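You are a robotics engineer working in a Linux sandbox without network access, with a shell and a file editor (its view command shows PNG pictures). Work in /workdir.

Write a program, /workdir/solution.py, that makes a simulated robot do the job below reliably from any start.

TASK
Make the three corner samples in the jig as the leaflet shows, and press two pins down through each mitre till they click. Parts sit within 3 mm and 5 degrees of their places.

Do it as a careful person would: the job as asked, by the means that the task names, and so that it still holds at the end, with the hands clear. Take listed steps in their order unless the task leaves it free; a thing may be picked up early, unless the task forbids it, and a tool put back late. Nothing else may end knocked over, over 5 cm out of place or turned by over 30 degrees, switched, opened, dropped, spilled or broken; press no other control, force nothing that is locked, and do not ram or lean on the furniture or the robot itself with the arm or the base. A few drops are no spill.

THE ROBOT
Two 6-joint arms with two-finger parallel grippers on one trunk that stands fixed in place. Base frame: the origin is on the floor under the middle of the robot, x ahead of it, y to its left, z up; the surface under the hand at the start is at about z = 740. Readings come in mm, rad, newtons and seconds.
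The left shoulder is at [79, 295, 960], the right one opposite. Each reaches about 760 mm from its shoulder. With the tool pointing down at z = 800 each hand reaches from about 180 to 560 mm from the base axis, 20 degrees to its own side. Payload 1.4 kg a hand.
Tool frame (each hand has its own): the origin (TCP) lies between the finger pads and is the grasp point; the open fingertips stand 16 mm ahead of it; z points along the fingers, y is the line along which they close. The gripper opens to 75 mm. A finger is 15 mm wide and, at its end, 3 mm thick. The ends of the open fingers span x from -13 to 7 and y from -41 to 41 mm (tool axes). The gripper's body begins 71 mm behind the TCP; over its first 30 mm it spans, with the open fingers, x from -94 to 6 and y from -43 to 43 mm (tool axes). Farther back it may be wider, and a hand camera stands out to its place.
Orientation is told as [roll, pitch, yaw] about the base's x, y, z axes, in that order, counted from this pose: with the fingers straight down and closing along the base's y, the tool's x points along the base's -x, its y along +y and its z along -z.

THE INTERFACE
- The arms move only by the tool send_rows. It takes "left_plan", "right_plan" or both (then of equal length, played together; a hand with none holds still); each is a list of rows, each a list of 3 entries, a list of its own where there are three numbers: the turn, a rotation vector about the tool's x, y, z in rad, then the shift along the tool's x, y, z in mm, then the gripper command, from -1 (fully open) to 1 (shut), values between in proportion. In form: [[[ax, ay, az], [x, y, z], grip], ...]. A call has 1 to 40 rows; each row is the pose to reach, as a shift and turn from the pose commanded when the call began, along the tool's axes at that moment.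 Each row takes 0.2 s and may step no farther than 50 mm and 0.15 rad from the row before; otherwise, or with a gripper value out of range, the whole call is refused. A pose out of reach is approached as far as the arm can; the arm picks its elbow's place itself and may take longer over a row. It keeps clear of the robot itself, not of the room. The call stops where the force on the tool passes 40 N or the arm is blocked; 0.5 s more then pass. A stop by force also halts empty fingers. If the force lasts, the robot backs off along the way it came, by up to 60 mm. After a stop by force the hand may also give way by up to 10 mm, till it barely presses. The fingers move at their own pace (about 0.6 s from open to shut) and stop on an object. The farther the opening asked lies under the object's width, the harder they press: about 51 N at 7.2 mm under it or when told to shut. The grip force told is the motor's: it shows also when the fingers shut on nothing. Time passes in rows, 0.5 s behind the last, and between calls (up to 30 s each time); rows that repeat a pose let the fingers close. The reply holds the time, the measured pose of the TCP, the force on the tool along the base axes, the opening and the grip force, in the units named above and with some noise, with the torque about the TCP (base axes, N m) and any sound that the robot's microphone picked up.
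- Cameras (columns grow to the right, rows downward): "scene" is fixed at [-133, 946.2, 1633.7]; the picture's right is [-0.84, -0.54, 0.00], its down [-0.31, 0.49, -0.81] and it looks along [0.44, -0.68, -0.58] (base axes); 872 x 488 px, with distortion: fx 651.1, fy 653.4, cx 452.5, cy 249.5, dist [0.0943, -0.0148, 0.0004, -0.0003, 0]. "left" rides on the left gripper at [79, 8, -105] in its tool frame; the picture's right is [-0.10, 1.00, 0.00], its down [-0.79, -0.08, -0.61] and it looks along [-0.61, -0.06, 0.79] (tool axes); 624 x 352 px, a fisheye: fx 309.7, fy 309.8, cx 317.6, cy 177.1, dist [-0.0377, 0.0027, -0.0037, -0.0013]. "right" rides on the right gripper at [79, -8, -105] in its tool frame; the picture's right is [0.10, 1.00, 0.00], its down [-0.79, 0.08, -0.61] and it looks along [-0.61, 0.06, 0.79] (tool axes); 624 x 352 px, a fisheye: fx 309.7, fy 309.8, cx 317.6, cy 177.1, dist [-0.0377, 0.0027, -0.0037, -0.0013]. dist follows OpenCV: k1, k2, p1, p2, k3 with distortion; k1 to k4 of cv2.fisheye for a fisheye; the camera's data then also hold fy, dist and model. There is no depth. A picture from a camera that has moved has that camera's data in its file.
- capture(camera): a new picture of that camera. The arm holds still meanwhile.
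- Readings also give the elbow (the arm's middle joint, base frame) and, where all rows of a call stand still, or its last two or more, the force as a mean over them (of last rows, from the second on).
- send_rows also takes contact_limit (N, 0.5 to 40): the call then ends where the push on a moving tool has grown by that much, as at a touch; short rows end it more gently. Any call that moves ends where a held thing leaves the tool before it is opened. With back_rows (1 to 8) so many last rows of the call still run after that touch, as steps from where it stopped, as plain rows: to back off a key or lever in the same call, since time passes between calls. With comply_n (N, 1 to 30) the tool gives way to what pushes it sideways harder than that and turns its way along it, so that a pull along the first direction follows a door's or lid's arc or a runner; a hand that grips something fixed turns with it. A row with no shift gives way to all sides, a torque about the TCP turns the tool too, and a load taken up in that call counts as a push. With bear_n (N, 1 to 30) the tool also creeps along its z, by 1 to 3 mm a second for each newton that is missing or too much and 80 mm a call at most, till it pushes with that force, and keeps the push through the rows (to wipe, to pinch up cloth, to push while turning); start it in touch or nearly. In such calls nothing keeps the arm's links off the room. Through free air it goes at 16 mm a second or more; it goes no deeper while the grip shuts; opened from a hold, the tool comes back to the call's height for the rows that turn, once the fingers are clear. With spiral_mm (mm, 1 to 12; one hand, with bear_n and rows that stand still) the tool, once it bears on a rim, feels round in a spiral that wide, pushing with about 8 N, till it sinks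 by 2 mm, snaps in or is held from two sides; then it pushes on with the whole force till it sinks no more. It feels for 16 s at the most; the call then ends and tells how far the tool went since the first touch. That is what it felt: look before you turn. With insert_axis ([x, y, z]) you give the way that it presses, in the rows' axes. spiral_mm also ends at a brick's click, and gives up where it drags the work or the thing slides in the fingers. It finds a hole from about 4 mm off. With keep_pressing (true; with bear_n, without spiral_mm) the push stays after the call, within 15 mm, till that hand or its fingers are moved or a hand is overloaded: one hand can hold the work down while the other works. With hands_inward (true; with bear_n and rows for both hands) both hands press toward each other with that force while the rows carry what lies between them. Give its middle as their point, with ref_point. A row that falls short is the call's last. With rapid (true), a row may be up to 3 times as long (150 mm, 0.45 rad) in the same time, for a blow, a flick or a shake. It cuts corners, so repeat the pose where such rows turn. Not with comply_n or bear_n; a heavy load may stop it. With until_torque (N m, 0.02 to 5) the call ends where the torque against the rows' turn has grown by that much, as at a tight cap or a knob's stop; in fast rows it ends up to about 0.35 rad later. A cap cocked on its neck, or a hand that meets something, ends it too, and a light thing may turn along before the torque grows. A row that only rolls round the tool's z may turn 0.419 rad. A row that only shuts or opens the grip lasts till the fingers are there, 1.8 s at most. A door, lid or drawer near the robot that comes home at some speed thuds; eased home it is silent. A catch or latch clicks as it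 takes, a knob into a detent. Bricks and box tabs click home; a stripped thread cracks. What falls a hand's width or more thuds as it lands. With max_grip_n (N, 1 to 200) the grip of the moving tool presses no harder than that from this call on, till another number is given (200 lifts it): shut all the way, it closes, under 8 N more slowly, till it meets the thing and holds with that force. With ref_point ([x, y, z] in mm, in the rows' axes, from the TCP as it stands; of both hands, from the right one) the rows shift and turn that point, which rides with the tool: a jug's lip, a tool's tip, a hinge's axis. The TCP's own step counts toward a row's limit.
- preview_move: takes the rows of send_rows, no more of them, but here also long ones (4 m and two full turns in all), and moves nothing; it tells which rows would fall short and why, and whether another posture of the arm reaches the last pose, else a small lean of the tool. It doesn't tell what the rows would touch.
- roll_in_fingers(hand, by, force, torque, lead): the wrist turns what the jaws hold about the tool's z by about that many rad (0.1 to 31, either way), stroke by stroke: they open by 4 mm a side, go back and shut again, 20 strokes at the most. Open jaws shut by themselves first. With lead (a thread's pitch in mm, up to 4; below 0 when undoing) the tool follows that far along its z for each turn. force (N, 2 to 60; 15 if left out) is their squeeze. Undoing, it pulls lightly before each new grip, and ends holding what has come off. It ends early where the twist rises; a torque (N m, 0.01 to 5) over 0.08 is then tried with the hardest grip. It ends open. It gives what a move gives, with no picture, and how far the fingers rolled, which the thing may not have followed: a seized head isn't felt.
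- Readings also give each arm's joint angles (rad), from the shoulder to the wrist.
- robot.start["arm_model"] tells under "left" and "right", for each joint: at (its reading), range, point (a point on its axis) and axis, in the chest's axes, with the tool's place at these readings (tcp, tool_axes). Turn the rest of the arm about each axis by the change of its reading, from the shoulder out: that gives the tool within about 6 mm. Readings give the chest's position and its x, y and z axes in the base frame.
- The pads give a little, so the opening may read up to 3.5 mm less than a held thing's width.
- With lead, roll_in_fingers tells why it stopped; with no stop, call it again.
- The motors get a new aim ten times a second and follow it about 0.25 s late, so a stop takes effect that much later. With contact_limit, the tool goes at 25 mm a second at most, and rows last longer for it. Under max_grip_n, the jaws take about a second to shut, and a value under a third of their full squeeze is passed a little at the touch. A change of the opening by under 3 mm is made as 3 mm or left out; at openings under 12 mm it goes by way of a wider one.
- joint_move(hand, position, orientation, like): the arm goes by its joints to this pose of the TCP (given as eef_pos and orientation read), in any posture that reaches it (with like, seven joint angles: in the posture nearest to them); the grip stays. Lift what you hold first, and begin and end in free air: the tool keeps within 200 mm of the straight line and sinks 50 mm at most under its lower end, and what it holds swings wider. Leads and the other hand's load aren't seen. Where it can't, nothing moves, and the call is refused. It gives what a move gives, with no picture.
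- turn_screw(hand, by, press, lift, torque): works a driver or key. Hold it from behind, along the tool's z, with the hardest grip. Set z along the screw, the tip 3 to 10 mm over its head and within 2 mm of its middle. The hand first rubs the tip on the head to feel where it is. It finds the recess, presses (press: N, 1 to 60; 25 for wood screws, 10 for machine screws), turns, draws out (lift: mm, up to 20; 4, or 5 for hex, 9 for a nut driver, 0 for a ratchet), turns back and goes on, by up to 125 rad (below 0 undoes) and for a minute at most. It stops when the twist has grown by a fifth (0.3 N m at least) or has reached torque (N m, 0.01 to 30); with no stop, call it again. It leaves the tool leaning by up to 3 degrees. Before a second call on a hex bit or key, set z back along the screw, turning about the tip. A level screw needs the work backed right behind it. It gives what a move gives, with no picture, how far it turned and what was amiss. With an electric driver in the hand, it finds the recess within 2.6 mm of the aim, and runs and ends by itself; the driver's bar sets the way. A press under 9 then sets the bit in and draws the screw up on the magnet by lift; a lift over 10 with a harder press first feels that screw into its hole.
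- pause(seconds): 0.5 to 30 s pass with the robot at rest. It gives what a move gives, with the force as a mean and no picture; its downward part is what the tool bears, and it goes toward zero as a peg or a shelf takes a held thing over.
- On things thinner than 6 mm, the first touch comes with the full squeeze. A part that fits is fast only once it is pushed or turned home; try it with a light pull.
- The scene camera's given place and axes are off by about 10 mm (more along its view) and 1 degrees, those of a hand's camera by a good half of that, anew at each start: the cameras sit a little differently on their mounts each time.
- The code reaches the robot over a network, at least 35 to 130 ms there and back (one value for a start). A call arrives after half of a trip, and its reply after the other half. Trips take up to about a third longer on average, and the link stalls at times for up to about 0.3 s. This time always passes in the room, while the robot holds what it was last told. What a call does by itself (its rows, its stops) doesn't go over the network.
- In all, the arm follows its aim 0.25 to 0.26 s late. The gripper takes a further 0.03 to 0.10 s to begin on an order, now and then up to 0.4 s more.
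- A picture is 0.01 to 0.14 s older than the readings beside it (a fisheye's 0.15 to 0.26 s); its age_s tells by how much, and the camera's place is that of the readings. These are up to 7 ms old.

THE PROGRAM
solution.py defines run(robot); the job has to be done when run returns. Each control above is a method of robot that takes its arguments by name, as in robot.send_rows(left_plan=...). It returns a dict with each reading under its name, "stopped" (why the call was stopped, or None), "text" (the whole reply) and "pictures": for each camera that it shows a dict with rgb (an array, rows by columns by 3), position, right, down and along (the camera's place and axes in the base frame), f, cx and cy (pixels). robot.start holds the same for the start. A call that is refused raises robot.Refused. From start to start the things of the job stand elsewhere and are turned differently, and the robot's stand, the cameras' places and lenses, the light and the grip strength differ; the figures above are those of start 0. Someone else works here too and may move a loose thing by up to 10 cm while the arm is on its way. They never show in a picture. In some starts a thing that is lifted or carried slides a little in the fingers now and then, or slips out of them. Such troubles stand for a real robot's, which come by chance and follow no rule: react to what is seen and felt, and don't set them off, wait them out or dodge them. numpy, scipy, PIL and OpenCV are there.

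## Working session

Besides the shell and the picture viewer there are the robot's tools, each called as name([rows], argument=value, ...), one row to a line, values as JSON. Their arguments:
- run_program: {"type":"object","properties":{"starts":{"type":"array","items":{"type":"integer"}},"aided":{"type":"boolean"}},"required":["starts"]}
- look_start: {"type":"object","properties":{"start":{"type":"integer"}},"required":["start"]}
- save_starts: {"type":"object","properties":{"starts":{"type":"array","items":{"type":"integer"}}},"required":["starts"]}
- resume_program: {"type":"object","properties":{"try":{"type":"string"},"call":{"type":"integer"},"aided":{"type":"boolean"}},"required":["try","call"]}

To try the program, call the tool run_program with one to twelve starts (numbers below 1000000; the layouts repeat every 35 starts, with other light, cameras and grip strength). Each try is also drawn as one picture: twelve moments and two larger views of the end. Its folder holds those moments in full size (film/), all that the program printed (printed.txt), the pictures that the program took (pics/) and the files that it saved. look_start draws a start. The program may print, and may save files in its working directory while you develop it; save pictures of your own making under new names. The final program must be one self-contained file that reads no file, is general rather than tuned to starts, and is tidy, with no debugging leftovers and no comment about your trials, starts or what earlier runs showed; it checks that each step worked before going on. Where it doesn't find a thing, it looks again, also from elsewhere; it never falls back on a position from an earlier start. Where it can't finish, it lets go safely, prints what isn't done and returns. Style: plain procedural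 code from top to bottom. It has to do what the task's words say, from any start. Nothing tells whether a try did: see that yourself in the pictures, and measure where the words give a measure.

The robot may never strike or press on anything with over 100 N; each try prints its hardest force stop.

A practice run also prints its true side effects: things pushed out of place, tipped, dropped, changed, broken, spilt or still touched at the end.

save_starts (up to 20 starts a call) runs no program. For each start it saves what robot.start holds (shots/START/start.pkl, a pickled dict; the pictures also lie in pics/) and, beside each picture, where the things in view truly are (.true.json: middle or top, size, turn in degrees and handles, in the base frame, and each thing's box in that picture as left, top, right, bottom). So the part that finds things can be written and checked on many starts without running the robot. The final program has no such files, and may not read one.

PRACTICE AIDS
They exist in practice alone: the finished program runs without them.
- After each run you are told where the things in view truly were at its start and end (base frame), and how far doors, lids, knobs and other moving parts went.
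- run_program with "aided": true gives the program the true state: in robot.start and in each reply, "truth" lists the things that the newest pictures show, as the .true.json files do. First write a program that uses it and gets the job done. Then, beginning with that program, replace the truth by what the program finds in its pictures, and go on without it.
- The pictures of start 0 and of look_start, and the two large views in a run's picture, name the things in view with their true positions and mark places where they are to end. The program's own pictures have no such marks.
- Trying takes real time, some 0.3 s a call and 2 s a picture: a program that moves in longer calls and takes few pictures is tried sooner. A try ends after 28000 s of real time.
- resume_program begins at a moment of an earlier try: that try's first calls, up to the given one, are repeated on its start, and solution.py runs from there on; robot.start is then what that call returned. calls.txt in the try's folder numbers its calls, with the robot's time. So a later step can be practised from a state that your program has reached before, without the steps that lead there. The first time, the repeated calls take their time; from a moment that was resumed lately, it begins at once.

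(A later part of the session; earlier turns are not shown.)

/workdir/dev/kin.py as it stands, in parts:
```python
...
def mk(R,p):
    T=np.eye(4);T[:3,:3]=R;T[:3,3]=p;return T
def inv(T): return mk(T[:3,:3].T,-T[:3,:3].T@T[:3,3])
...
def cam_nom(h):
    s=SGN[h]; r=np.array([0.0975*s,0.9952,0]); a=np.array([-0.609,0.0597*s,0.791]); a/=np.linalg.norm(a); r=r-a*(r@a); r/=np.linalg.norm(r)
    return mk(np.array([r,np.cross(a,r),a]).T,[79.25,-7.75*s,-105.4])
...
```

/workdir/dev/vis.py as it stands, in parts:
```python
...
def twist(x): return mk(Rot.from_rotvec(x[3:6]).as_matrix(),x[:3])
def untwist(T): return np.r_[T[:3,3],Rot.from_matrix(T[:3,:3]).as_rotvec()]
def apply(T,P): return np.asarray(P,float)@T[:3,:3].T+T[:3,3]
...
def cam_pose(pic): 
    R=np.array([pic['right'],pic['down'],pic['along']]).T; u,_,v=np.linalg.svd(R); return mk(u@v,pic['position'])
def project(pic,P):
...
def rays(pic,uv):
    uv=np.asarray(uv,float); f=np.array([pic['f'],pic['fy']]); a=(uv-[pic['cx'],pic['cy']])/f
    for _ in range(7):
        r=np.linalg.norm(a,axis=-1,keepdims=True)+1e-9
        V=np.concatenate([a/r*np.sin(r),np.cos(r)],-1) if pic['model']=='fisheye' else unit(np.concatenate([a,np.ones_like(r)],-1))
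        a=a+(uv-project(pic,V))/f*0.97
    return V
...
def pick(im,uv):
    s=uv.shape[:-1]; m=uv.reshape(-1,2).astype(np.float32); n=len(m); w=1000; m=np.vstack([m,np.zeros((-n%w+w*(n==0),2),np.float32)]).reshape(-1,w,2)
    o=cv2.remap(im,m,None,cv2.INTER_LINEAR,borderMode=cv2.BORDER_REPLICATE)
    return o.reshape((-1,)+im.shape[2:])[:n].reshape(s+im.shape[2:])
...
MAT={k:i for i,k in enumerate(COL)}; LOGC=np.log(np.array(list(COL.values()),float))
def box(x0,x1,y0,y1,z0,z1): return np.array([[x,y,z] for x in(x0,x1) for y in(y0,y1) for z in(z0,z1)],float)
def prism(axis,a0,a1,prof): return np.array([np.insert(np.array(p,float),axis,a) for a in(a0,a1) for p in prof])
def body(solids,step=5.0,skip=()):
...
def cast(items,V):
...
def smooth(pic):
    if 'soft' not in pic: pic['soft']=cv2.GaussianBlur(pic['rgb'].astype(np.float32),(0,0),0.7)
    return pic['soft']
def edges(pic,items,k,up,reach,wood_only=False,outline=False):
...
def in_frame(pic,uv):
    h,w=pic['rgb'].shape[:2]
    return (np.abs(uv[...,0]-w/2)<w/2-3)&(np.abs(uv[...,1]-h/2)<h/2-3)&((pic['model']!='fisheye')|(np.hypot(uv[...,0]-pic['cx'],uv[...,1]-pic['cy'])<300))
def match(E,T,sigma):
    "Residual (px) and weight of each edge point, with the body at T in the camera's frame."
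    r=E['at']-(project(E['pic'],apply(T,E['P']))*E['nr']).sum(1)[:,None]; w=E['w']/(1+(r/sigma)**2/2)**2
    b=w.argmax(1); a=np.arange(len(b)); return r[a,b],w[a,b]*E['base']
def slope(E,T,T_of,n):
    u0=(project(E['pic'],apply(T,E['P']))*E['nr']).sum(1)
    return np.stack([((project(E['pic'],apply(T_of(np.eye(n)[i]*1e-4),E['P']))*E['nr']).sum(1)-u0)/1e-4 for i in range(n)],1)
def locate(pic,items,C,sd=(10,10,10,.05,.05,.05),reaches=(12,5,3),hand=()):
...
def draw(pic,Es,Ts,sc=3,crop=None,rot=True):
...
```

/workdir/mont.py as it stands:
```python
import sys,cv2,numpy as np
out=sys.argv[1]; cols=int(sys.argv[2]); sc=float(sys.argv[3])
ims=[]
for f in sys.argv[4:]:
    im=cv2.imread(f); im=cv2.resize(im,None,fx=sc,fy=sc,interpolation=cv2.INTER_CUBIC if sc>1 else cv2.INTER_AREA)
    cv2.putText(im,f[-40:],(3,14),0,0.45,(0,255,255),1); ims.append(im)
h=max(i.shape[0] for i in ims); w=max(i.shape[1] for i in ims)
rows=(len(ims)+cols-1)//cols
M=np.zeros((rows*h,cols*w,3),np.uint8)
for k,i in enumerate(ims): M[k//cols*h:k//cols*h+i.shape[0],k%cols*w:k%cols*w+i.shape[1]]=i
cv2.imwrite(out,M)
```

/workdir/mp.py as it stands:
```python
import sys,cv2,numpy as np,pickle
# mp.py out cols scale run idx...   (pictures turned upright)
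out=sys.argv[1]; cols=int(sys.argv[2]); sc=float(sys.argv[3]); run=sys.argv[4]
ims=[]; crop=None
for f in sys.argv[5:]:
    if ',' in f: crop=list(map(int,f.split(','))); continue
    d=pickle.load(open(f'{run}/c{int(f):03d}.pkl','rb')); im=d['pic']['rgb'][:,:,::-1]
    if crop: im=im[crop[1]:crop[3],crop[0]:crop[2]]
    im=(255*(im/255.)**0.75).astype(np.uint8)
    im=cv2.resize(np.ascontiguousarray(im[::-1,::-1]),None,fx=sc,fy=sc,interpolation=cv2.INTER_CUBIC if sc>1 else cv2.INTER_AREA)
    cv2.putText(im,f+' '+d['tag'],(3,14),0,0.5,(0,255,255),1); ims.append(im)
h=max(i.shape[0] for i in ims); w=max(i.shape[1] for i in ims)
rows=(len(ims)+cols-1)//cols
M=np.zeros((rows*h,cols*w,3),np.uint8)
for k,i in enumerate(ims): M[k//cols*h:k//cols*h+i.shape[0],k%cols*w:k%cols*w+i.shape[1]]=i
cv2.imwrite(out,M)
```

View /workdir/v/a.png

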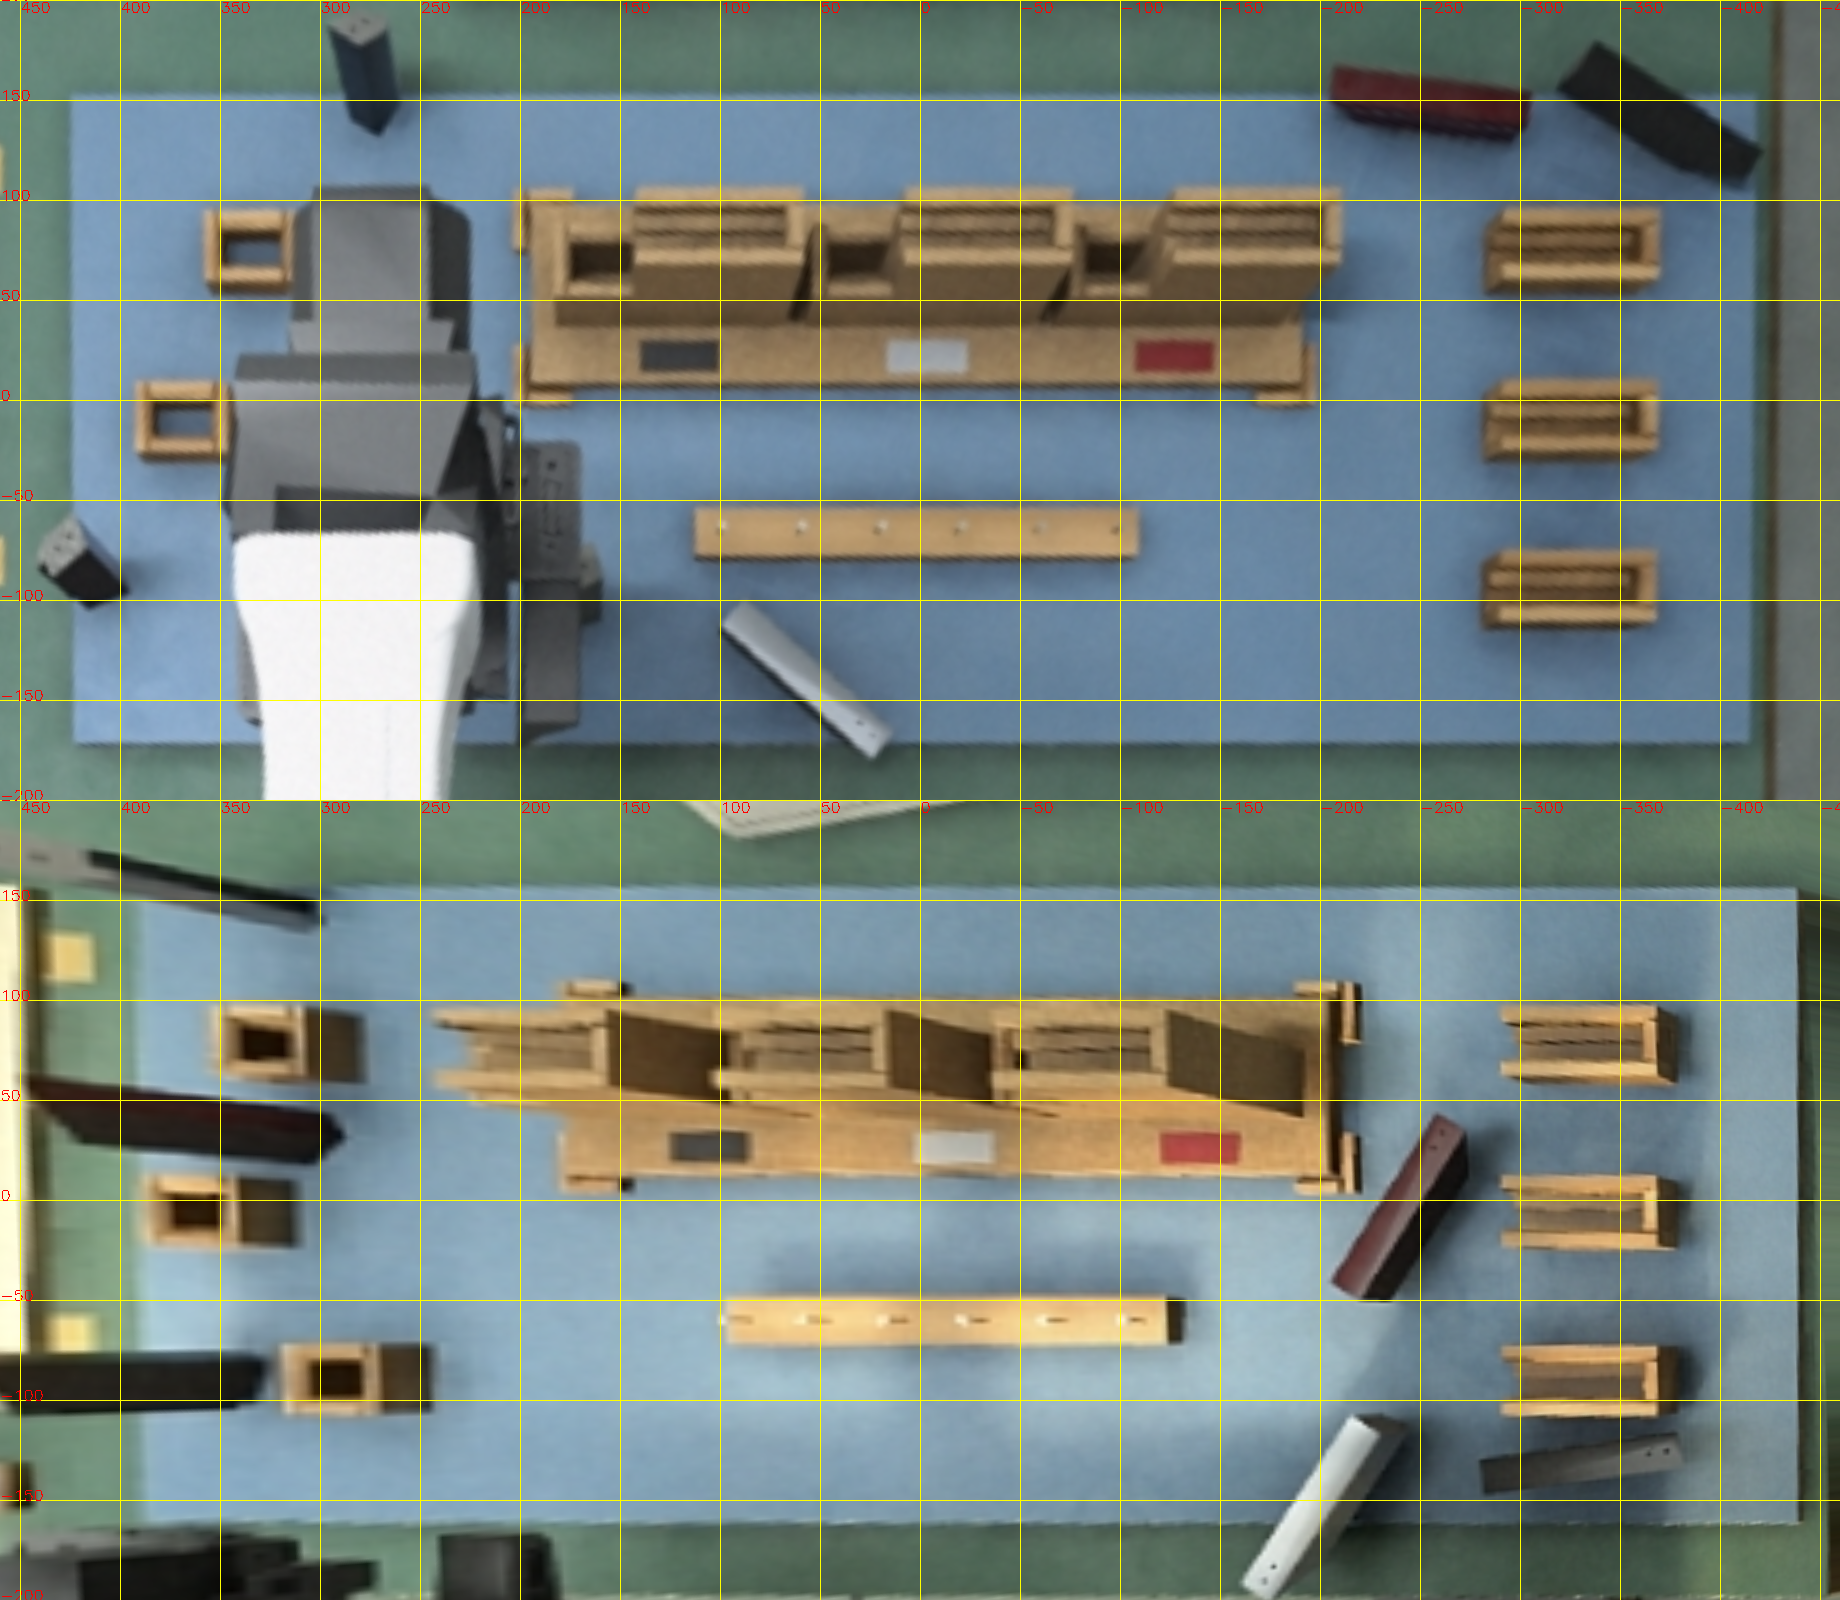

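```bash
cd /workdir; python3 mp.py v/a.png 2 1.5 runs/007_start5 1 4 6 29 32 34
```

```text
(no output)
```

View /workdir/v/a.png

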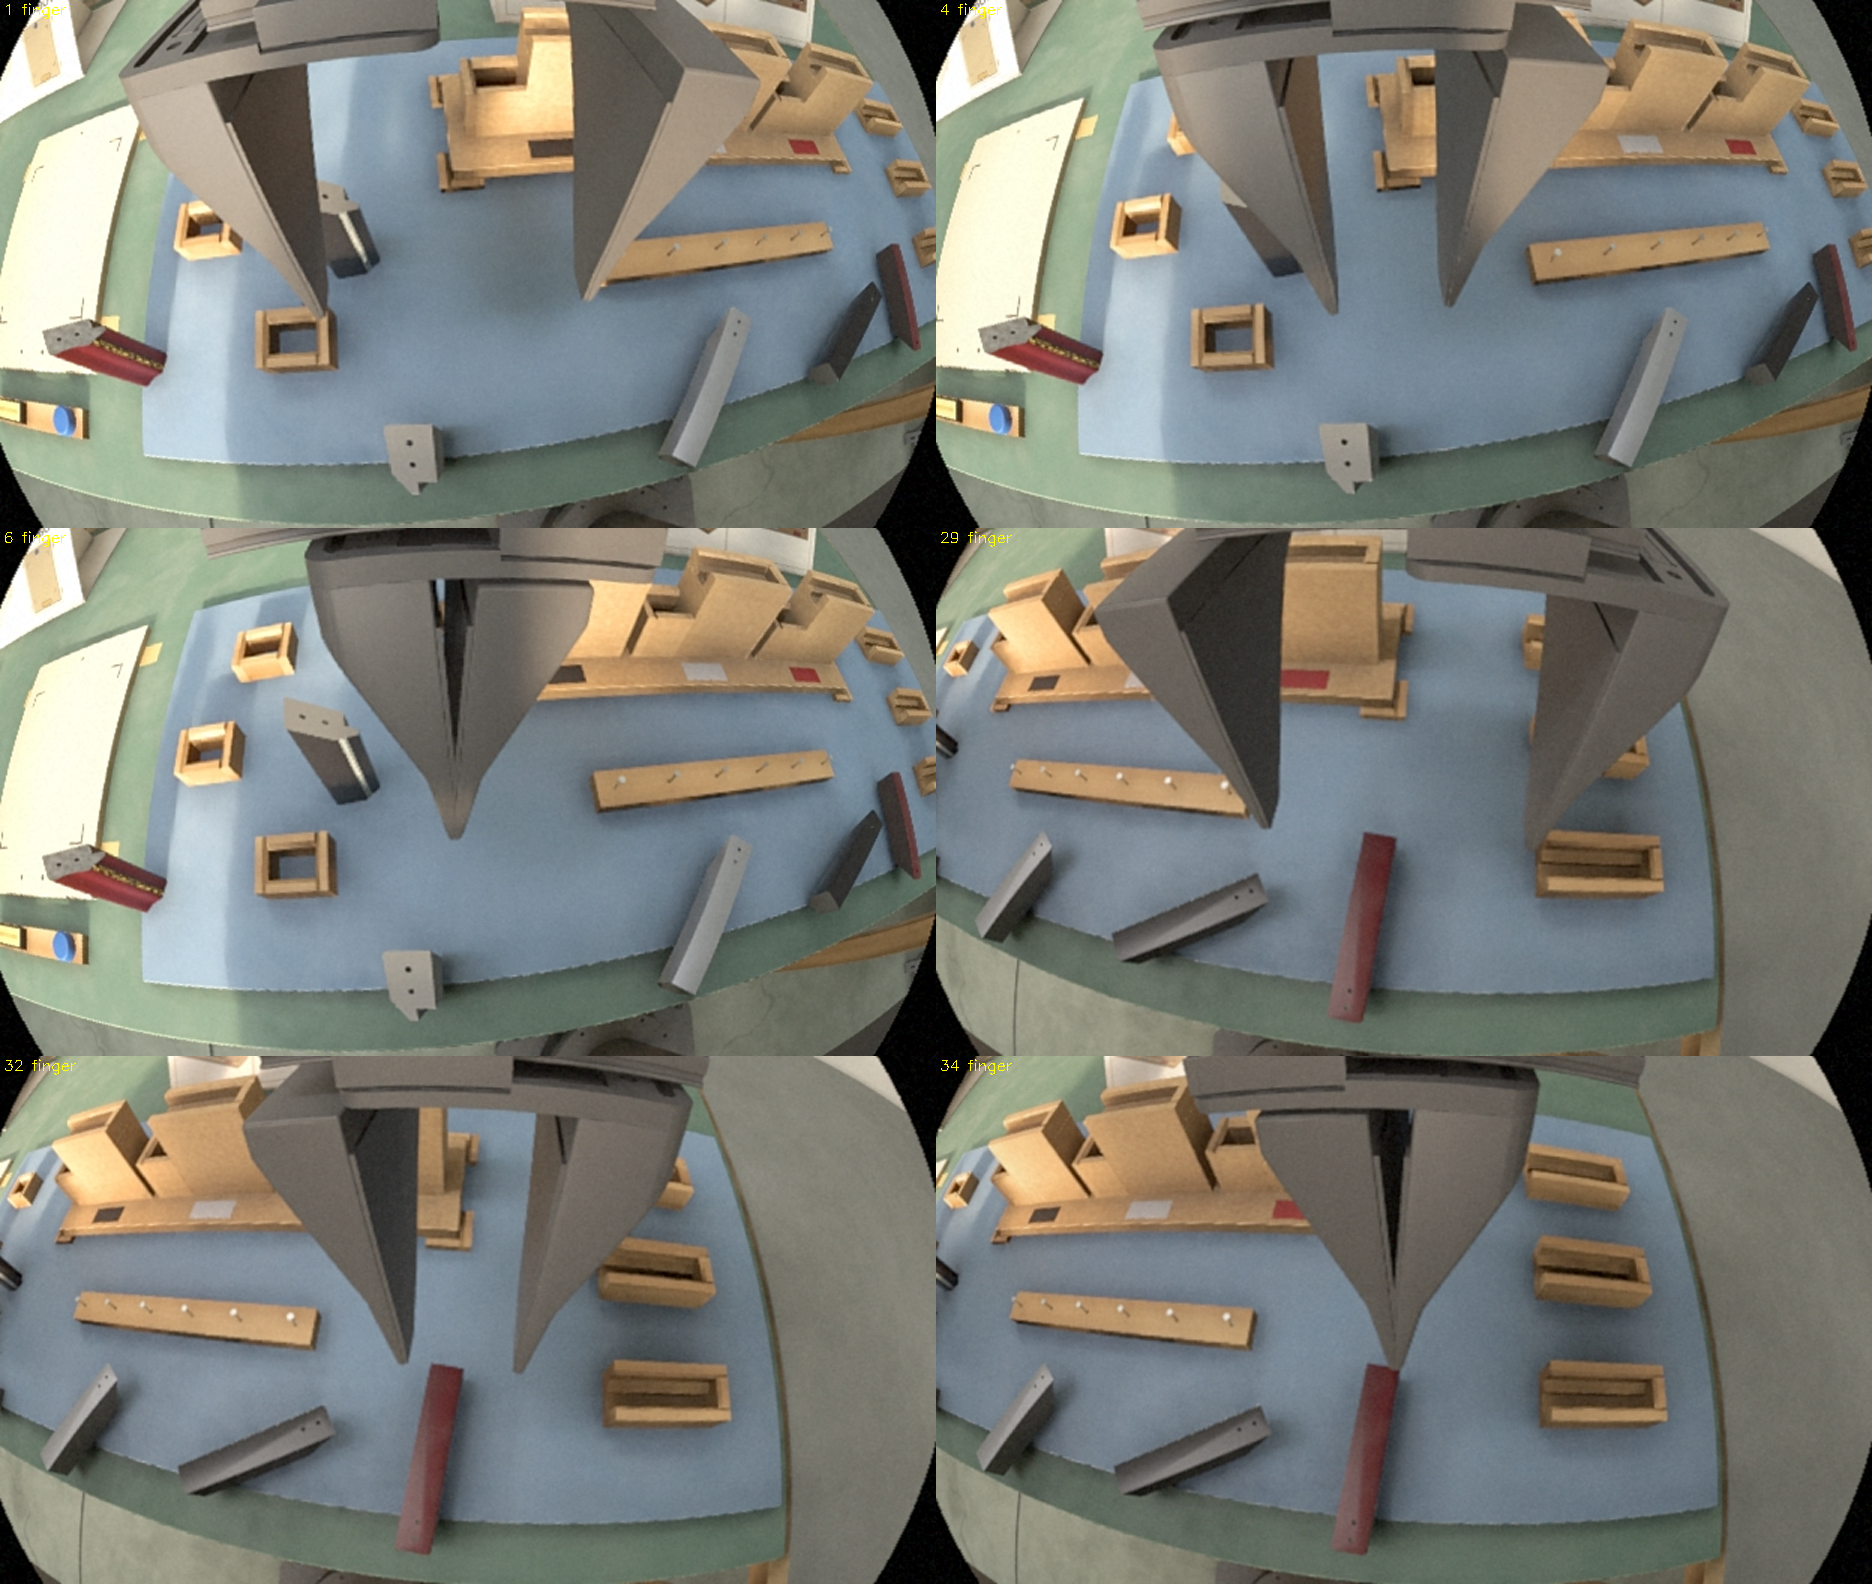

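```bash
cd /workdir; cat > t2.py <<'E'
import sys; sys.path.insert(0,'dev')
from vis import *; import pickle
np.set_printoptions(precision=1,suppress=True,linewidth=200)
D={i:pickle.load(open('runs/007_start5/c%03d.pkl'%i,'rb')) for i in (1,4,6,29,32,34)}
off={1:(0,0),4:(936,0),6:(0,528),29:(936,528),32:(0,1056),34:(936,1056)}
def tri(name,s,obs):
    A=np.zeros((3,3));b=np.zeros(3);L=[]
    for i,(u,v) in obs.items():
        d=D[i];h=d['hand'];g=d['r'][h+'_finger_gap'];C=cam_nom(h)
        uv=np.array([623-((u-off[i][0]+.5)/1.5-.5),351-((v-off[i][1]+.5)/1.5-.5)])
        V=C[:3,:3]@rays(d['pic'],uv);o=C[:3,3]-[0,s*g/2,0];M=np.eye(3)-np.outer(V,V);A+=M;b+=M@o;L.append((M,o))
    X=np.linalg.solve(A,b);print(name,X,[round(np.linalg.norm(M@(X-o)),1) for M,o in L])
print([D[i]['r'][D[i]['hand']+'_finger_gap'] for i in D])
tri('L+tip',1,{1:(323,318),4:(1334,313),6:(452,838)})
tri('L-tip',-1,{1:(588,300),4:(1450,306),6:(458,838)})
tri('L+outer',1,{1:(121,75),4:(1155,43),6:(307,545)})
tri('L-outer',-1,{1:(758,78),4:(1607,65),6:(591,590)})
tri('L-inner',-1,{1:(686,70),4:(1506,58),6:(476,586)})
tri('L+padtop',1,{1:(230,124),4:(1289,101),6:(440,628)})
tri('L-padtop',-1,{1:(668,108),4:(1496,99),6:(468,628)})
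tri('L-kink',-1,{1:(620,250),4:(1480,252),6:(482,781)})
tri('L-farkink',-1,{1:(575,268),4:(1439,274)})
tri('L+bulge',1,{1:(152,160),4:(1172,122),6:(322,640)})
tri('R+outer',1,{29:(1100,606),32:(244,1128),34:(1257,1115)})
tri('R+inner',1,{29:(1169,598),32:(344,1112),34:(1371,1110)})
tri('R+tip',1,{29:(1266,827),32:(403,1363),34:(1394,1368)})
tri('R-tip',-1,{29:(1532,851),32:(520,1373),34:(1399,1368)})
E
python3 t2.py; python3 mp.py v/a.png 3 7 runs/007_start5 370,125,460,225 1 200,125,290,225 1 275,125,365,225 6;  python3 mp.py v/b.png 3 7 runs/007_start7 370,125,460,225 29 200,125,290,225 29 275,125,365,225 34; python3 mont.py v/a.png 1 1 v/a.png v/b.png
```

```text
[75.0, 30.0, 0.0, 75.0, 30.0, 0.0]
L+tip [9.6 2.9 7.2] [np.float64(0.2), np.float64(0.3), np.float64(0.3)]
L-tip [12.6  1.1  3.7] [np.float64(0.4), np.float64(0.4), np.float64(0.4)]
L+outer [  9.8  24.8 -78.8] [np.float64(0.9), np.float64(0.5), np.float64(1.1)]
L-outer [ 13.4 -20.9 -71.2] [np.float64(0.2), np.float64(0.5), np.float64(0.4)]
L-inner [ 14.6  -1.4 -71.9] [np.float64(0.4), np.float64(0.2), np.float64(0.2)]
L+padtop [ 12.5   4.1 -63.7] [np.float64(0.2), np.float64(0.7), np.float64(0.5)]
L-padtop [ 14.   -0.6 -63.3] [np.float64(0.8), np.float64(0.6), np.float64(0.5)]
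L-kink [  8.   -5.6 -13.8] [np.float64(1.1), np.float64(0.7), np.float64(1.0)]
L-farkink [0.  1.7 5.5] [np.float64(0.0), np.float64(0.0)]
L+bulge [ 11.2  25.3 -61. ] [np.float64(2.7), np.float64(1.9), np.float64(1.0)]
R+outer [  9.2  23.9 -68.7] [np.float64(0.4), np.float64(1.1), np.float64(0.7)]
R+inner [ 12.    2.7 -70.9] [np.float64(0.8), np.float64(0.3), np.float64(0.5)]
R+tip [11.8 -0.8  5.3] [np.float64(0.2), np.float64(0.4), np.float64(0.2)]
R-tip [12.7 -2.8  4.1] [np.float64(0.3), np.float64(0.5), np.float64(0.4)]
```

View /workdir/v/a.png

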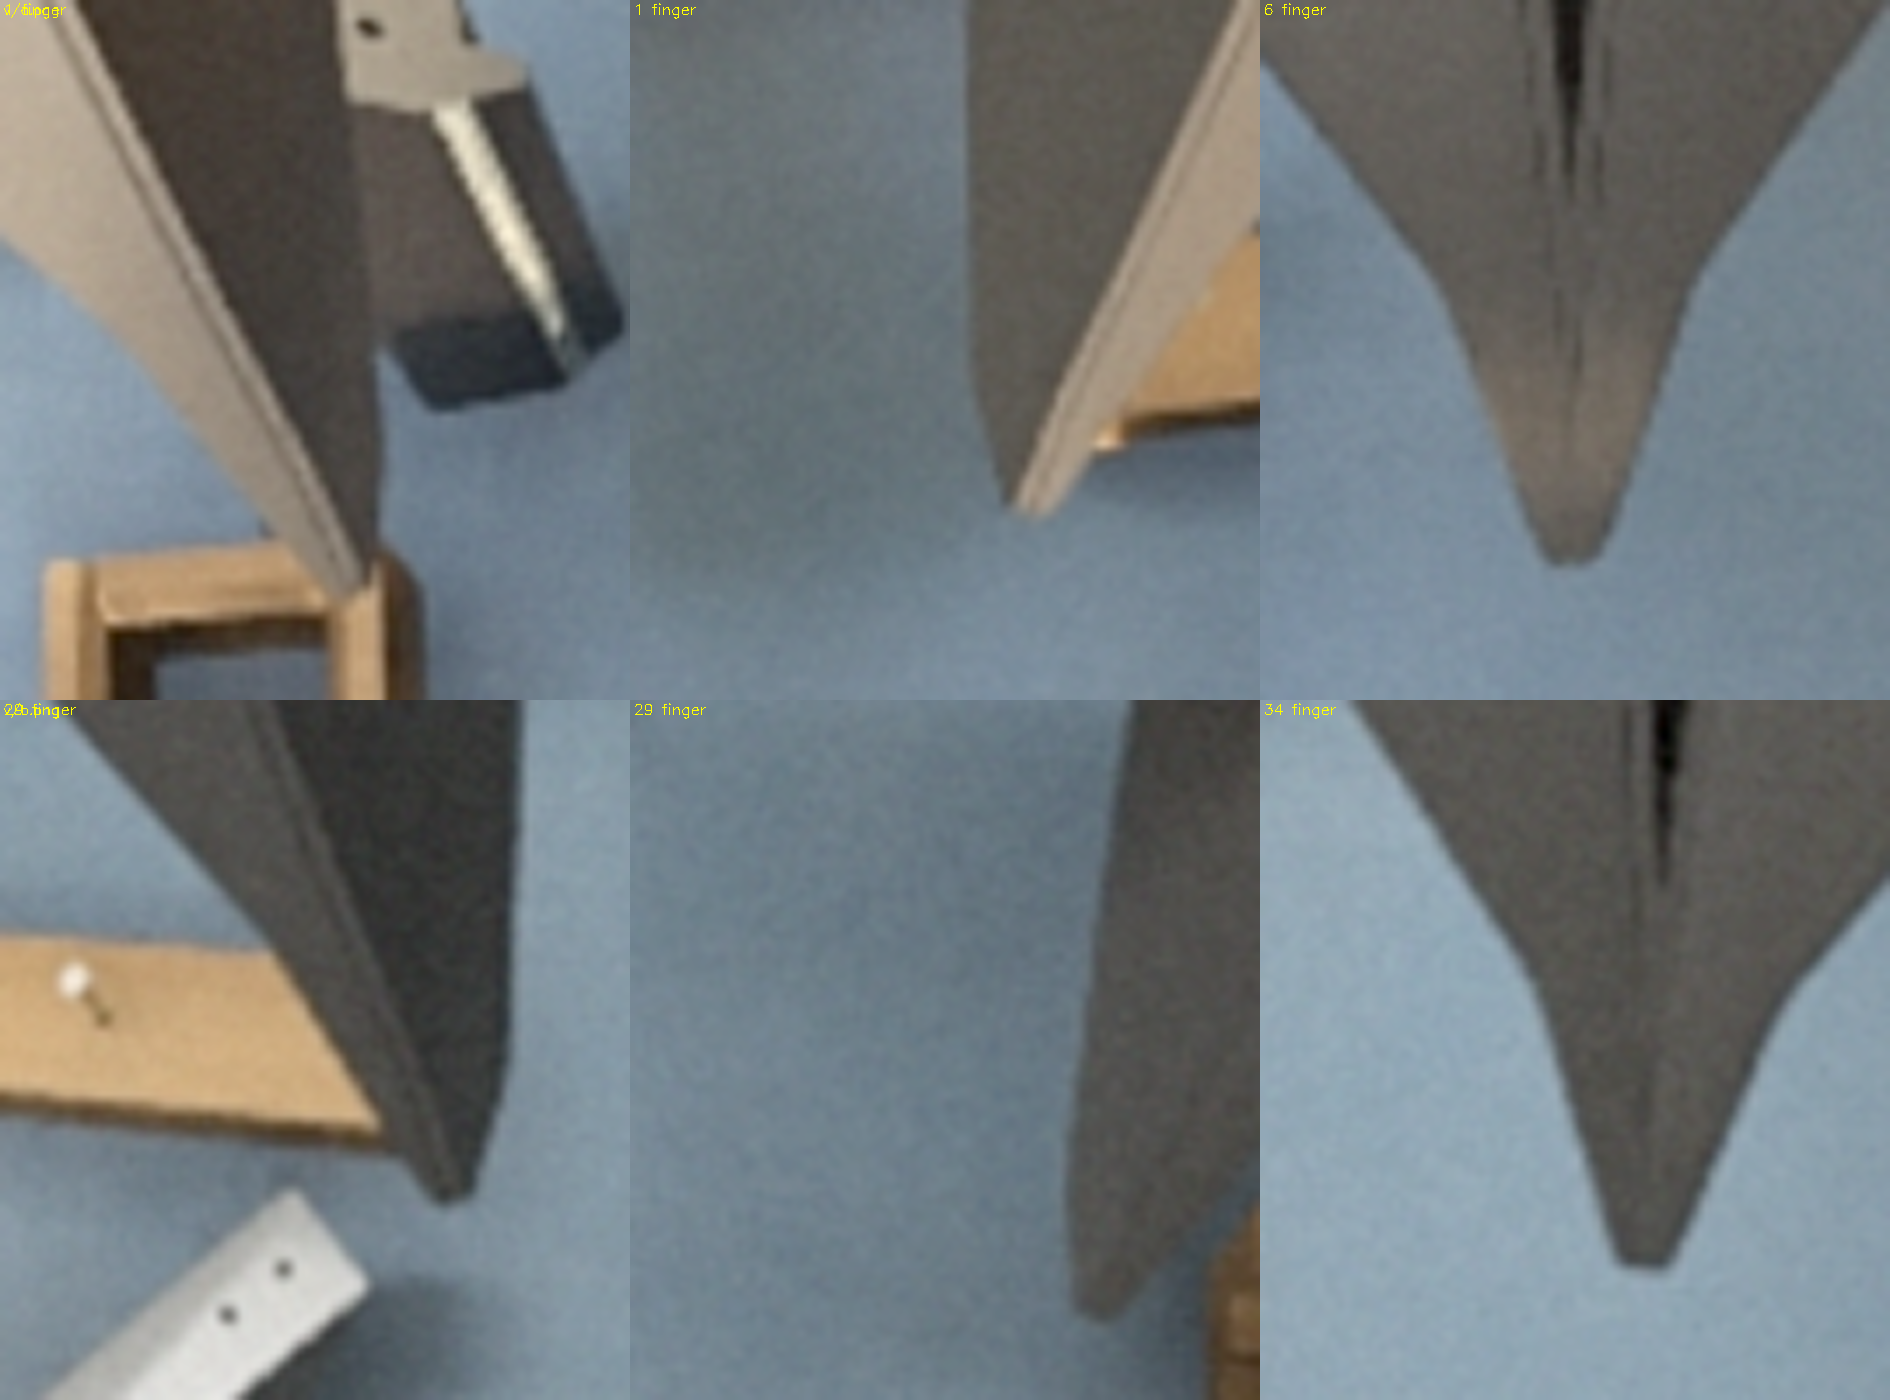

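```bash
cd /workdir; cat > dev/mdl.py <<'E'
from vis import *
PAR=dict(bx=165,by=430,px0=15,px1=105,py0=-195,py1=195,pz=12,sx0=-72,sx1=-48,sy=114,sz=9,
 jx=62,hw=9.5,wall=8,ch=3,cz=3,pitch=125,y0=57,plen=31,y1=-61,pockz=55,topz=99,floorz=82,ledgez=87,ledgex=1,
 tx0=18,tx1=34,ty=-5,tw=20, gx0=7,gx1=113,gy=203,gl=30,gw=6,gz=8,
 ux=-5,udx=85,uy0=300,uy1=370,uy2=335,uhw=9.5,uhl=15.5,uwall=8,uz=25,uch=3,
 lx=-5,ly0=-290,ly1=-368,lz=25,lfloor=6,lledge=11,lledgex=1)
def wall(axis,a0,a1,inner,outer,z0,z1,ch,cz):
    s=np.sign(outer-inner); return prism(axis,a0,a1,[(inner,z0),(outer,z0),(outer,z1),(inner+s*ch,z1),(inner,z1-cz)])
def board_solids(p):
    g=type('P',(),p); S=[(box(-g.bx,g.bx,-g.by,g.by,-9,0),'blue'),(box(-215,420,-440,440,-40,-9),'green')]
    W=[box(g.px0,g.px1,g.py0,g.py1,0,g.pz),box(g.sx0,g.sx1,-g.sy,g.sy,0,g.sz)]
    for sx,x in((1,g.gx0),(-1,g.gx1)):
        for sy in(1,-1): W+=[box(x,x+sx*g.gl,sy*g.gy,sy*(g.gy-g.gw),0,g.gz),box(x,x+sx*g.gw,sy*(g.gy-g.gw),sy*(g.gy-g.gl),0,g.gz)]
    for k,m in zip((1,0,-1),('pblack','pgrey','pred')):
        o=k*g.pitch; a=o+g.y0; b=a-g.wall; c=b-g.plen; d=o+g.y1; x=g.jx; h=g.hw; H=h+g.wall
        W+=[wall(0,x-H,x+H,b,a,g.pz,g.pockz,g.ch,g.cz),box(x-H,x+H,d,c,g.pz,g.floorz),box(x+g.ledgex,x+h,d+g.wall,c,g.floorz,g.ledgez),wall(0,x-h,x+h,d+g.wall,d,g.floorz,g.topz,g.ch,g.cz)]
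        for s in(1,-1): W+=[wall(1,c,b,x+s*h,x+s*H,g.pz,g.pockz,g.ch,g.cz),wall(1,d,c,x+s*h,x+s*H,g.floorz,g.topz,g.ch,g.cz)]
        S.append((box(g.tx0,g.tx1,o+g.ty-g.tw,o+g.ty+g.tw,g.pz,g.pz+0.3),m))
    for k,y in zip((-1,0,1),(g.uy0,g.uy1,g.uy2)):
        x=g.ux+k*g.udx; h=g.uhw; H=h+g.uwall; l=g.uhl
        for s in(1,-1): W+=[wall(0,x-H,x+H,y+s*l,y+s*(l+g.uwall),0,g.uz,g.uch,g.uch),wall(1,y-l,y+l,x+s*h,x+s*H,0,g.uz,g.uch,g.uch)]
        x=g.lx+k*g.udx; e=g.ly1+g.uwall
        W+=[wall(1,g.ly1,g.ly0,x+s*h,x+s*H,0,g.lz,g.uch,g.uch) for s in(1,-1)]+[wall(0,x-h,x+h,e,g.ly1,0,g.lz,g.uch,g.uch),box(x-h,x+h,e,g.ly0,0,g.lfloor),box(x+g.lledgex,x+h,e,g.ly0,g.lfloor,g.lledge)]
    return S+[(v,'wood') for v in W]
def crude_hand(gap):
    S=[(np.array([[x,s*(gap/2+y),z] for x,y,z in[(16,-5,14),(16,9,14),(-8,-5,18),(-8,9,18),(18,-5,-72),(18,30,-72),(-90,-5,-66),(-90,30,-66)]]),'finger') for s in(1,-1)]
    return body(S+[(box(-100,18,-75,75,-100,-66),'finger')],step=50)
def blueness(pic):
    if 'blue' not in pic:
        L=np.log(smooth(pic)+10); v=L[:,:,2]-L[:,:,0]; u=L[:,:,2]-L[:,:,1]
        ref=np.percentile(u[(L.mean(2)>4)],93)
        pic['blue']=np.clip((u-(ref-0.14))/0.06,-1,1).astype(np.float32)
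    return pic['blue']
def coarse(pic,B,C,hand,span=0.11):
    uv=np.stack(np.meshgrid(np.arange(6,620,7.),np.arange(4,350,7.)),-1).reshape(-1,2); V=rays(pic,uv)
    ok=in_frame(pic,uv)&(cast(hand,V)[1]<0); uv,V=uv[ok],V[ok]; obs=pick(blueness(pic),uv)
    for sp,n in((span,5),(span/4,3)):
        # the expected picture, on a wider grid of directions
        a=np.stack(np.meshgrid(np.arange(-60,690,4.),np.arange(-60,410,4.)),-1); W=rays(pic,np.clip(a,-60,700).reshape(-1,2))
        X=np.where(cast([(B,inv(C))],W)[2]==MAT['blue'],1,-1).reshape(a.shape[:2]).astype(np.float32); X=cv2.GaussianBlur(X,(0,0),0.8)
        g=np.linspace(-sp,sp,2*n+1); best=(-1e9,0)
        for w in np.stack(np.meshgrid(g,g,g),-1).reshape(-1,3):
            R=Rot.from_rotvec(w).as_matrix(); s=(pick(X,(project(pic,V@R.T)+60)/4)*obs).mean()-0.3*w@w
            if s>best[0]: best=(s,R)
        C=C@mk(best[1],[0,0,0])
    return C,best[0]
E
cat > t3.py <<'E'
import sys; sys.path.insert(0,'dev')
from mdl import *; import pickle,glob,time
np.set_printoptions(precision=1,suppress=True,linewidth=200)
B=body(board_solids(PAR),skip=('green',)); print(len(B['P']),B['planes'].shape)
out=[]
for run,c in (('006_start0',(480,68)),('007_start5',(430,68)),('007_start7',(480,18))):
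    TB=mk(np.eye(3),[*c,749])
    for f in sorted(glob.glob(f'runs/{run}/c0*.pkl')):
        d=pickle.load(open(f,'rb')); h=d['hand']; pic=d['pic']
        if h=='scene' or d['tag'] in('leaflet','upred','upblack',''): continue
        hand=[(crude_hand(d['r'][h+'_finger_gap']),inv(cam_nom(h)))]
        C0=inv(TB)@cam_pose(pic); t=time.time(); C1,s=coarse(pic,B,C0,hand); t1=time.time()
        C,o=locate(pic,[(B,np.eye(4))],C1,reaches=(20,10,6,3),hand=hand)
        x=untwist(inv(C0)@C); print(f[-19:-4],h[0],'%.2f %.2f'%(s,o['score']),o['n'],x[:3],np.degrees(x[3:]),'%.1f %.1f'%(t1-t,time.time()-t1))
        out.append(dict(f=f,C=C,score=o['score'],TB=TB))
pickle.dump(out,open('dev/views.pkl','wb'))
E
python3 t3.py > v/t3.txt; awk 'NR%4==1' v/t3.txt
```

```text
4007 (66, 7, 4)
006_start0/c008 l 0.22 0.36 814 [-10.4  -1.6  -4. ] [-0.8  2.3 -1.5] 0.3 0.1
006_start0/c012 l 0.89 0.33 583 [-8.9 -1.8 -3.7] [-1.2  2.  -1.8] 0.3 0.1
006_start0/c016 l 0.91 0.41 517 [-4.5 -3.8 -4. ] [-1.6  1.1 -1.7] 0.3 0.1
006_start0/c030 r 0.88 0.39 884 [-0.1  0.9 -0.7] [-0.8  1.5 -1.3] 0.3 0.1
006_start0/c034 r 0.89 0.47 284 [-2.8  3.   1.3] [ 0.   1.4 -1.2] 0.3 0.0
006_start0/c038 r 0.90 0.31 923 [-4.2  4.4 -0.1] [ 0.6  2.2 -1.2] 0.3 0.1
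006_start0/c042 r 0.84 0.40 675 [-1.   0.6 -1.2] [-1.   2.  -1.6] 0.3 0.1
006_start0/c046 r 0.90 0.46 365 [-2.5  1.5 -2.4] [-0.6  1.8 -0.9] 0.3 0.0
007_start5/c003 l 0.85 0.43 709 [-2.   2.6  8.3] [1.1 1.3 1.1] 0.3 0.1
007_start5/c007 l 0.78 0.40 556 [-4.7 -0.8  9. ] [0.1 1.2 1.8] 0.3 0.1
007_start5/c011 l 0.85 0.29 978 [-2.3  1.2 10.4] [1.3 1.6 1.6] 0.3 0.1
007_start5/c015 l 0.88 0.38 594 [-3.   1.3  9.7] [0.9 1.6 1.4] 0.3 0.1
007_start5/c019 l 0.86 0.43 596 [ 1.2  3.7 11.1] [ 2.9 -0.8 -1.1] 0.3 0.1
007_start5/c023 l 0.88 0.35 793 [-3.  -0.2  9.5] [-0.5  0.8  1.4] 0.3 0.1
007_start5/c027 l 0.89 0.29 654 [5.2 3.3 7.8] [ 2.7 -1.5  0.2] 0.3 0.1
007_start5/c031 r 0.86 0.45 712 [ 2.6 -0.   9.9] [-0.4 -2.3  0.3] 0.3 0.1
007_start5/c035 r 0.88 0.40 536 [ 6.   0.3 14.2] [-1.4 -2.1  0.6] 0.2 0.1
007_start5/c039 r 0.90 0.36 574 [ 4.4 -2.   5.6] [ 1.4 -1.2  0.6] 0.2 0.1
007_start5/c043 r 0.77 0.41 903 [-1.   1.1 11.4] [ 0.9 -1.8  0.2] 0.2 0.1
007_start5/c047 r 0.90 0.43 412 [ 4.5 -3.4 13.8] [-1.8 -1.5  0.5] 0.2 0.1
007_start5/c051 r 0.80 0.44 779 [-3.5  0.1  3.2] [ 2.1 -0.8  1.9] 0.2 0.1
007_start5/c055 r 0.82 0.33 1056 [-3.8 -0.8  7.6] [ 0.2 -0.9  0.2] 0.2 0.1
007_start7/c003 l 0.88 0.46 823 [-7.  -5.1  6.6] [-1.5  0.9 -1.7] 0.2 0.1
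007_start7/c007 l 0.86 0.38 543 [-9.4 -0.9  5.5] [ 0.5  1.2 -1.7] 0.2 0.1
007_start7/c011 l 0.86 0.51 987 [-6.4 -4.   3.1] [-0.9  1.3 -1. ] 0.2 0.1
007_start7/c015 l 0.87 0.45 979 [-7.4 -2.9  4.3] [-0.4  1.1 -1.6] 0.2 0.1
007_start7/c019 l 0.88 0.32 713 [-7.7 -5.2  7.2] [-1.1  0.8 -0.9] 0.2 0.1
007_start7/c023 l 0.10 0.34 794 [-7.1 -1.8  3.4] [ 0.5  0.7 -1.4] 0.3 0.1
007_start7/c027 l 0.86 0.36 910 [-8.2 -1.8  4.3] [-0.2  0.7 -1.2] 0.3 0.1
007_start7/c031 r 0.86 0.53 838 [ 3.2 -4.4  7.6] [-1.4  1.3  0.6] 0.2 0.1
007_start7/c035 r 0.89 0.39 727 [2.3 9.3 4.6] [ 2.1  0.5 -0.2] 0.3 0.1
007_start7/c039 r 0.83 0.39 961 [0.3 0.6 6.5] [1.  0.9 0.6] 0.3 0.1
007_start7/c043 r 0.89 0.25 605 [  1.5 -13.3   6.2] [-3.2  1.  -0.2] 0.3 0.1
007_start7/c047 r 0.80 0.34 754 [ 0.8 -2.8  1.7] [-1.2  1.  -0.5] 0.3 0.1
007_start7/c051 r 0.86 0.38 686 [ 1.3 -6.8  3.1] [-1.9  0.3 -0.6] 0.3 0.1
007_start7/c055 r 0.81 0.34 619 [ 0.1 -3.9  2.5] [-1.4  0.7 -0.2] 0.3 0.1
```

```bash
cd /workdir; cat > t4.py <<'E'
import sys; sys.path.insert(0,'dev')
from mdl import *; import pickle,glob,time,os,json
np.set_printoptions(precision=2,suppress=True,linewidth=200)
VW=pickle.load(open('dev/views.pkl','rb')); par=dict(PAR)
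if os.path.exists('dev/par.json'): par.update(json.load(open('dev/par.json')))
lens=len(sys.argv)>1
for v in VW:
    d=pickle.load(open(v['f'],'rb')); v['pic']=d['pic']; h=d['hand']; v['hand']=[(crude_hand(d['r'][h+'_finger_gap']),inv(cam_nom(h)))]; v['cam']=v['f'][5:15]+h
cams=sorted({v['cam'] for v in VW}); keys=[k for k in par if k not in('bx','by')]+['bx','by']; nk=len(keys); n=nk+4*len(cams); dl=np.zeros((len(cams),4))
def setlens(pic,x): return dict(pic,f=309.7+x[0],fy=309.8+x[0],cx=317.6+x[1],cy=177.1+x[2],dist=np.array([-0.0377+x[3]/300,0.0027,-0.0037,-0.0013]))
def pts(B,p):
    V=np.vstack([v for v,_ in board_solids(p)]); i,j,u=B['iju']; return V[i]*(1-u)+V[j]*u
for reach,sigs in ((5,(2.5,2,1.5)),(4,(1.5,1.2,1)),(3,(1,.8,.7)),(3,(.7,.6,.5)),(3,(.5,.5,.5))):
    B=body(board_solids(par),skip=('green',)); dP=np.stack([(pts(B,dict(par,**{k:par[k]+1e-3}))-B['P'])/1e-3 for k in keys],2)
    for v in VW:
        smooth(v['pic']); v['pic']=setlens(v['pic'],dl[cams.index(v['cam'])])
        I=inv(v['C']); v['E']=edges(v['pic'],[(B,I)]+v['hand'],0,I[:3,2],reach)
    for sg in sigs:
        H=np.diag(np.r_[np.full(nk,0.05),np.full(n-nk,0.01 if lens else 1e9)]); g=np.zeros(n); P=pts(B,par); tot=[]
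        H[nk-1,nk-1]=H[nk-2,nk-2]=1e7
        for v in VW:
            E=v['E']; c=cams.index(v['cam']); E['pic']=setlens(v['pic'],dl[c]); E['P']=P[E['idx']]; I=inv(v['C']); r,w=match(E,I,sg); w=w/sg**2
            Jc=slope(E,I,lambda x:inv(v['C']@twist(x)),6); Jp=-Jc[:,:3]@I[:3,:3]
            J=np.zeros((len(r),n)); J[:,:nk]=np.einsum('ic,ick->ik',Jp,dP[E['idx']]); Q=apply(I,E['P']); u0=project(E['pic'],Q)
            for a in range(4): J[:,nk+4*c+a]=((project(setlens(v['pic'],dl[c]+np.eye(4)[a]*.01),Q)-u0)*E['nr']).sum(1)/.01
            A=np.linalg.inv(Jc.T@(Jc*w[:,None])+1e-3*np.eye(6)); Bm=Jc.T@(J*w[:,None]); gc=Jc.T@(w*r)
            H+=J.T@(J*w[:,None])-Bm.T@A@Bm; g+=J.T@(w*r)-Bm.T@A@gc; v['s']=(A,Bm,gc); v['score']=w.sum()*sg**2/E['base'].sum(); tot.append(v['score'])
        x=np.linalg.solve(H,g)
        for i,k in enumerate(keys): par[k]+=x[i]
        dl+=x[nk:].reshape(-1,4)
        for v in VW: A,Bm,gc=v['s']; v['C']=v['C']@twist(A@(gc-Bm@x))
    print(reach,np.mean(tot),np.min(tot))
sd=np.sqrt(np.diag(np.linalg.inv(H)))
print(' '.join('%s=%.2f(%.2f)'%(k,par[k],sd[i]) for i,k in enumerate(keys)))
for c,x in zip(cams,dl): print(c,x)
if not lens:
    json.dump(par,open('dev/par.json','w')); pickle.dump([{k:v[k] for k in('f','C','score','TB')} for v in VW],open('dev/views.pkl','wb'))
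ims=[draw(v['E']['pic'],[v['E']],[inv(v['C'])],3,(0,0,624,230)) for v in (VW[1],VW[5])]
cv2.imwrite('v/a.png',np.vstack(ims))
E
time python3 t4.py; python3 t4.py lens
```

```text
5 0.6782499266753858 0.5652664186514784
4 0.6567862177435498 0.5133018825412881
3 0.6246915095899642 0.47353759830529274
3 0.5833110944949391 0.43188152009494707
3 0.583666150570306 0.43192524393463266
px0=15.66(0.02) px1=105.17(0.05) py0=-195.58(0.05) py1=195.57(0.04) pz=11.39(0.02) sx0=-71.85(0.02) sx1=-47.56(0.02) sy=112.61(0.03) sz=11.60(0.03) jx=60.89(0.03) hw=9.46(0.02) wall=7.99(0.02) ch=2.03(0.03) cz=2.33(0.02) pitch=125.56(0.02) y0=58.44(0.03) plen=30.70(0.03) y1=-58.15(0.02) pockz=56.47(0.03) topz=98.97(0.02) floorz=81.60(0.11) ledgez=87.51(0.04) ledgex=1.96(0.04) tx0=20.70(0.03) tx1=36.78(0.03) ty=-5.00(0.02) tw=20.10(0.01) gx0=6.32(0.03) gx1=114.90(0.05) gy=204.96(0.03) gl=30.39(0.04) gw=5.35(0.04) gz=5.65(0.04) ux=-4.61(0.03) udx=85.20(0.01) uy0=301.08(0.05) uy1=371.23(0.06) uy2=336.03(0.05) uhw=9.44(0.02) uhl=15.14(0.02) uwall=8.05(0.02) uz=21.79(0.04) uch=2.38(0.03) lx=-4.54(0.03) ly0=-291.45(0.04) ly1=-369.30(0.05) lz=24.79(0.03) lfloor=7.17(0.12) lledge=13.47(0.07) lledgex=1.88(0.05) bx=165.00(0.00) by=430.00(0.00)
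006_start0left [-0.  0.  0. -0.]
006_start0right [0. 0. 0. 0.]
007_start5left [-0.  0. -0. -0.]
007_start5right [-0.  0.  0. -0.]
007_start7left [-0.  0. -0. -0.]
007_start7right [-0. -0. -0. -0.]
5 0.6791261799549683 0.5483077439670945
4 0.6578873255597043 0.5143755951063703
3 0.6259254657135576 0.4769707358791172
3 0.5846270186542971 0.4319344641651578
3 0.5847300022974051 0.43140295427232384
px0=15.63(0.03) px1=105.17(0.05) py0=-195.56(0.05) py1=195.55(0.04) pz=11.35(0.03) sx0=-71.86(0.02) sx1=-47.57(0.03) sy=112.60(0.03) sz=11.57(0.03) jx=60.88(0.04) hw=9.46(0.02) wall=7.99(0.02) ch=2.02(0.03) cz=2.34(0.02) pitch=125.54(0.02) y0=58.42(0.03) plen=30.70(0.03) y1=-58.15(0.02) pockz=56.43(0.03) topz=98.93(0.03) floorz=81.54(0.11) ledgez=87.48(0.04) ledgex=1.95(0.03) tx0=20.70(0.03) tx1=36.78(0.03) ty=-5.01(0.02) tw=20.10(0.01) gx0=6.31(0.03) gx1=114.89(0.05) gy=204.93(0.04) gl=30.39(0.04) gw=5.35(0.04) gz=5.64(0.04) ux=-4.59(0.03) udx=85.20(0.01) uy0=301.07(0.05) uy1=371.23(0.06) uy2=336.02(0.05) uhw=9.45(0.02) uhl=15.15(0.02) uwall=8.05(0.02) uz=21.80(0.04) uch=2.39(0.03) lx=-4.53(0.03) ly0=-291.40(0.04) ly1=-369.27(0.05) lz=24.79(0.03) lfloor=7.17(0.12) lledge=13.47(0.07) lledgex=1.88(0.05) bx=165.00(0.00) by=430.00(0.00)
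006_start0left [ 0.48  0.28 -0.18 -0.41]
006_start0right [ 0.46  1.43  0.13 -0.16]
007_start5left [ 0.24  0.65 -0.56 -0.29]
007_start5right [-0.19  0.9   0.02 -0.04]
007_start7left [ 0.37  0.52 -0.34 -0.43]
007_start7right [-0.14 -0.01 -0.23 -0.09]
real	0m20.402s
user	0m37.930s
sys	0m0.651s
```

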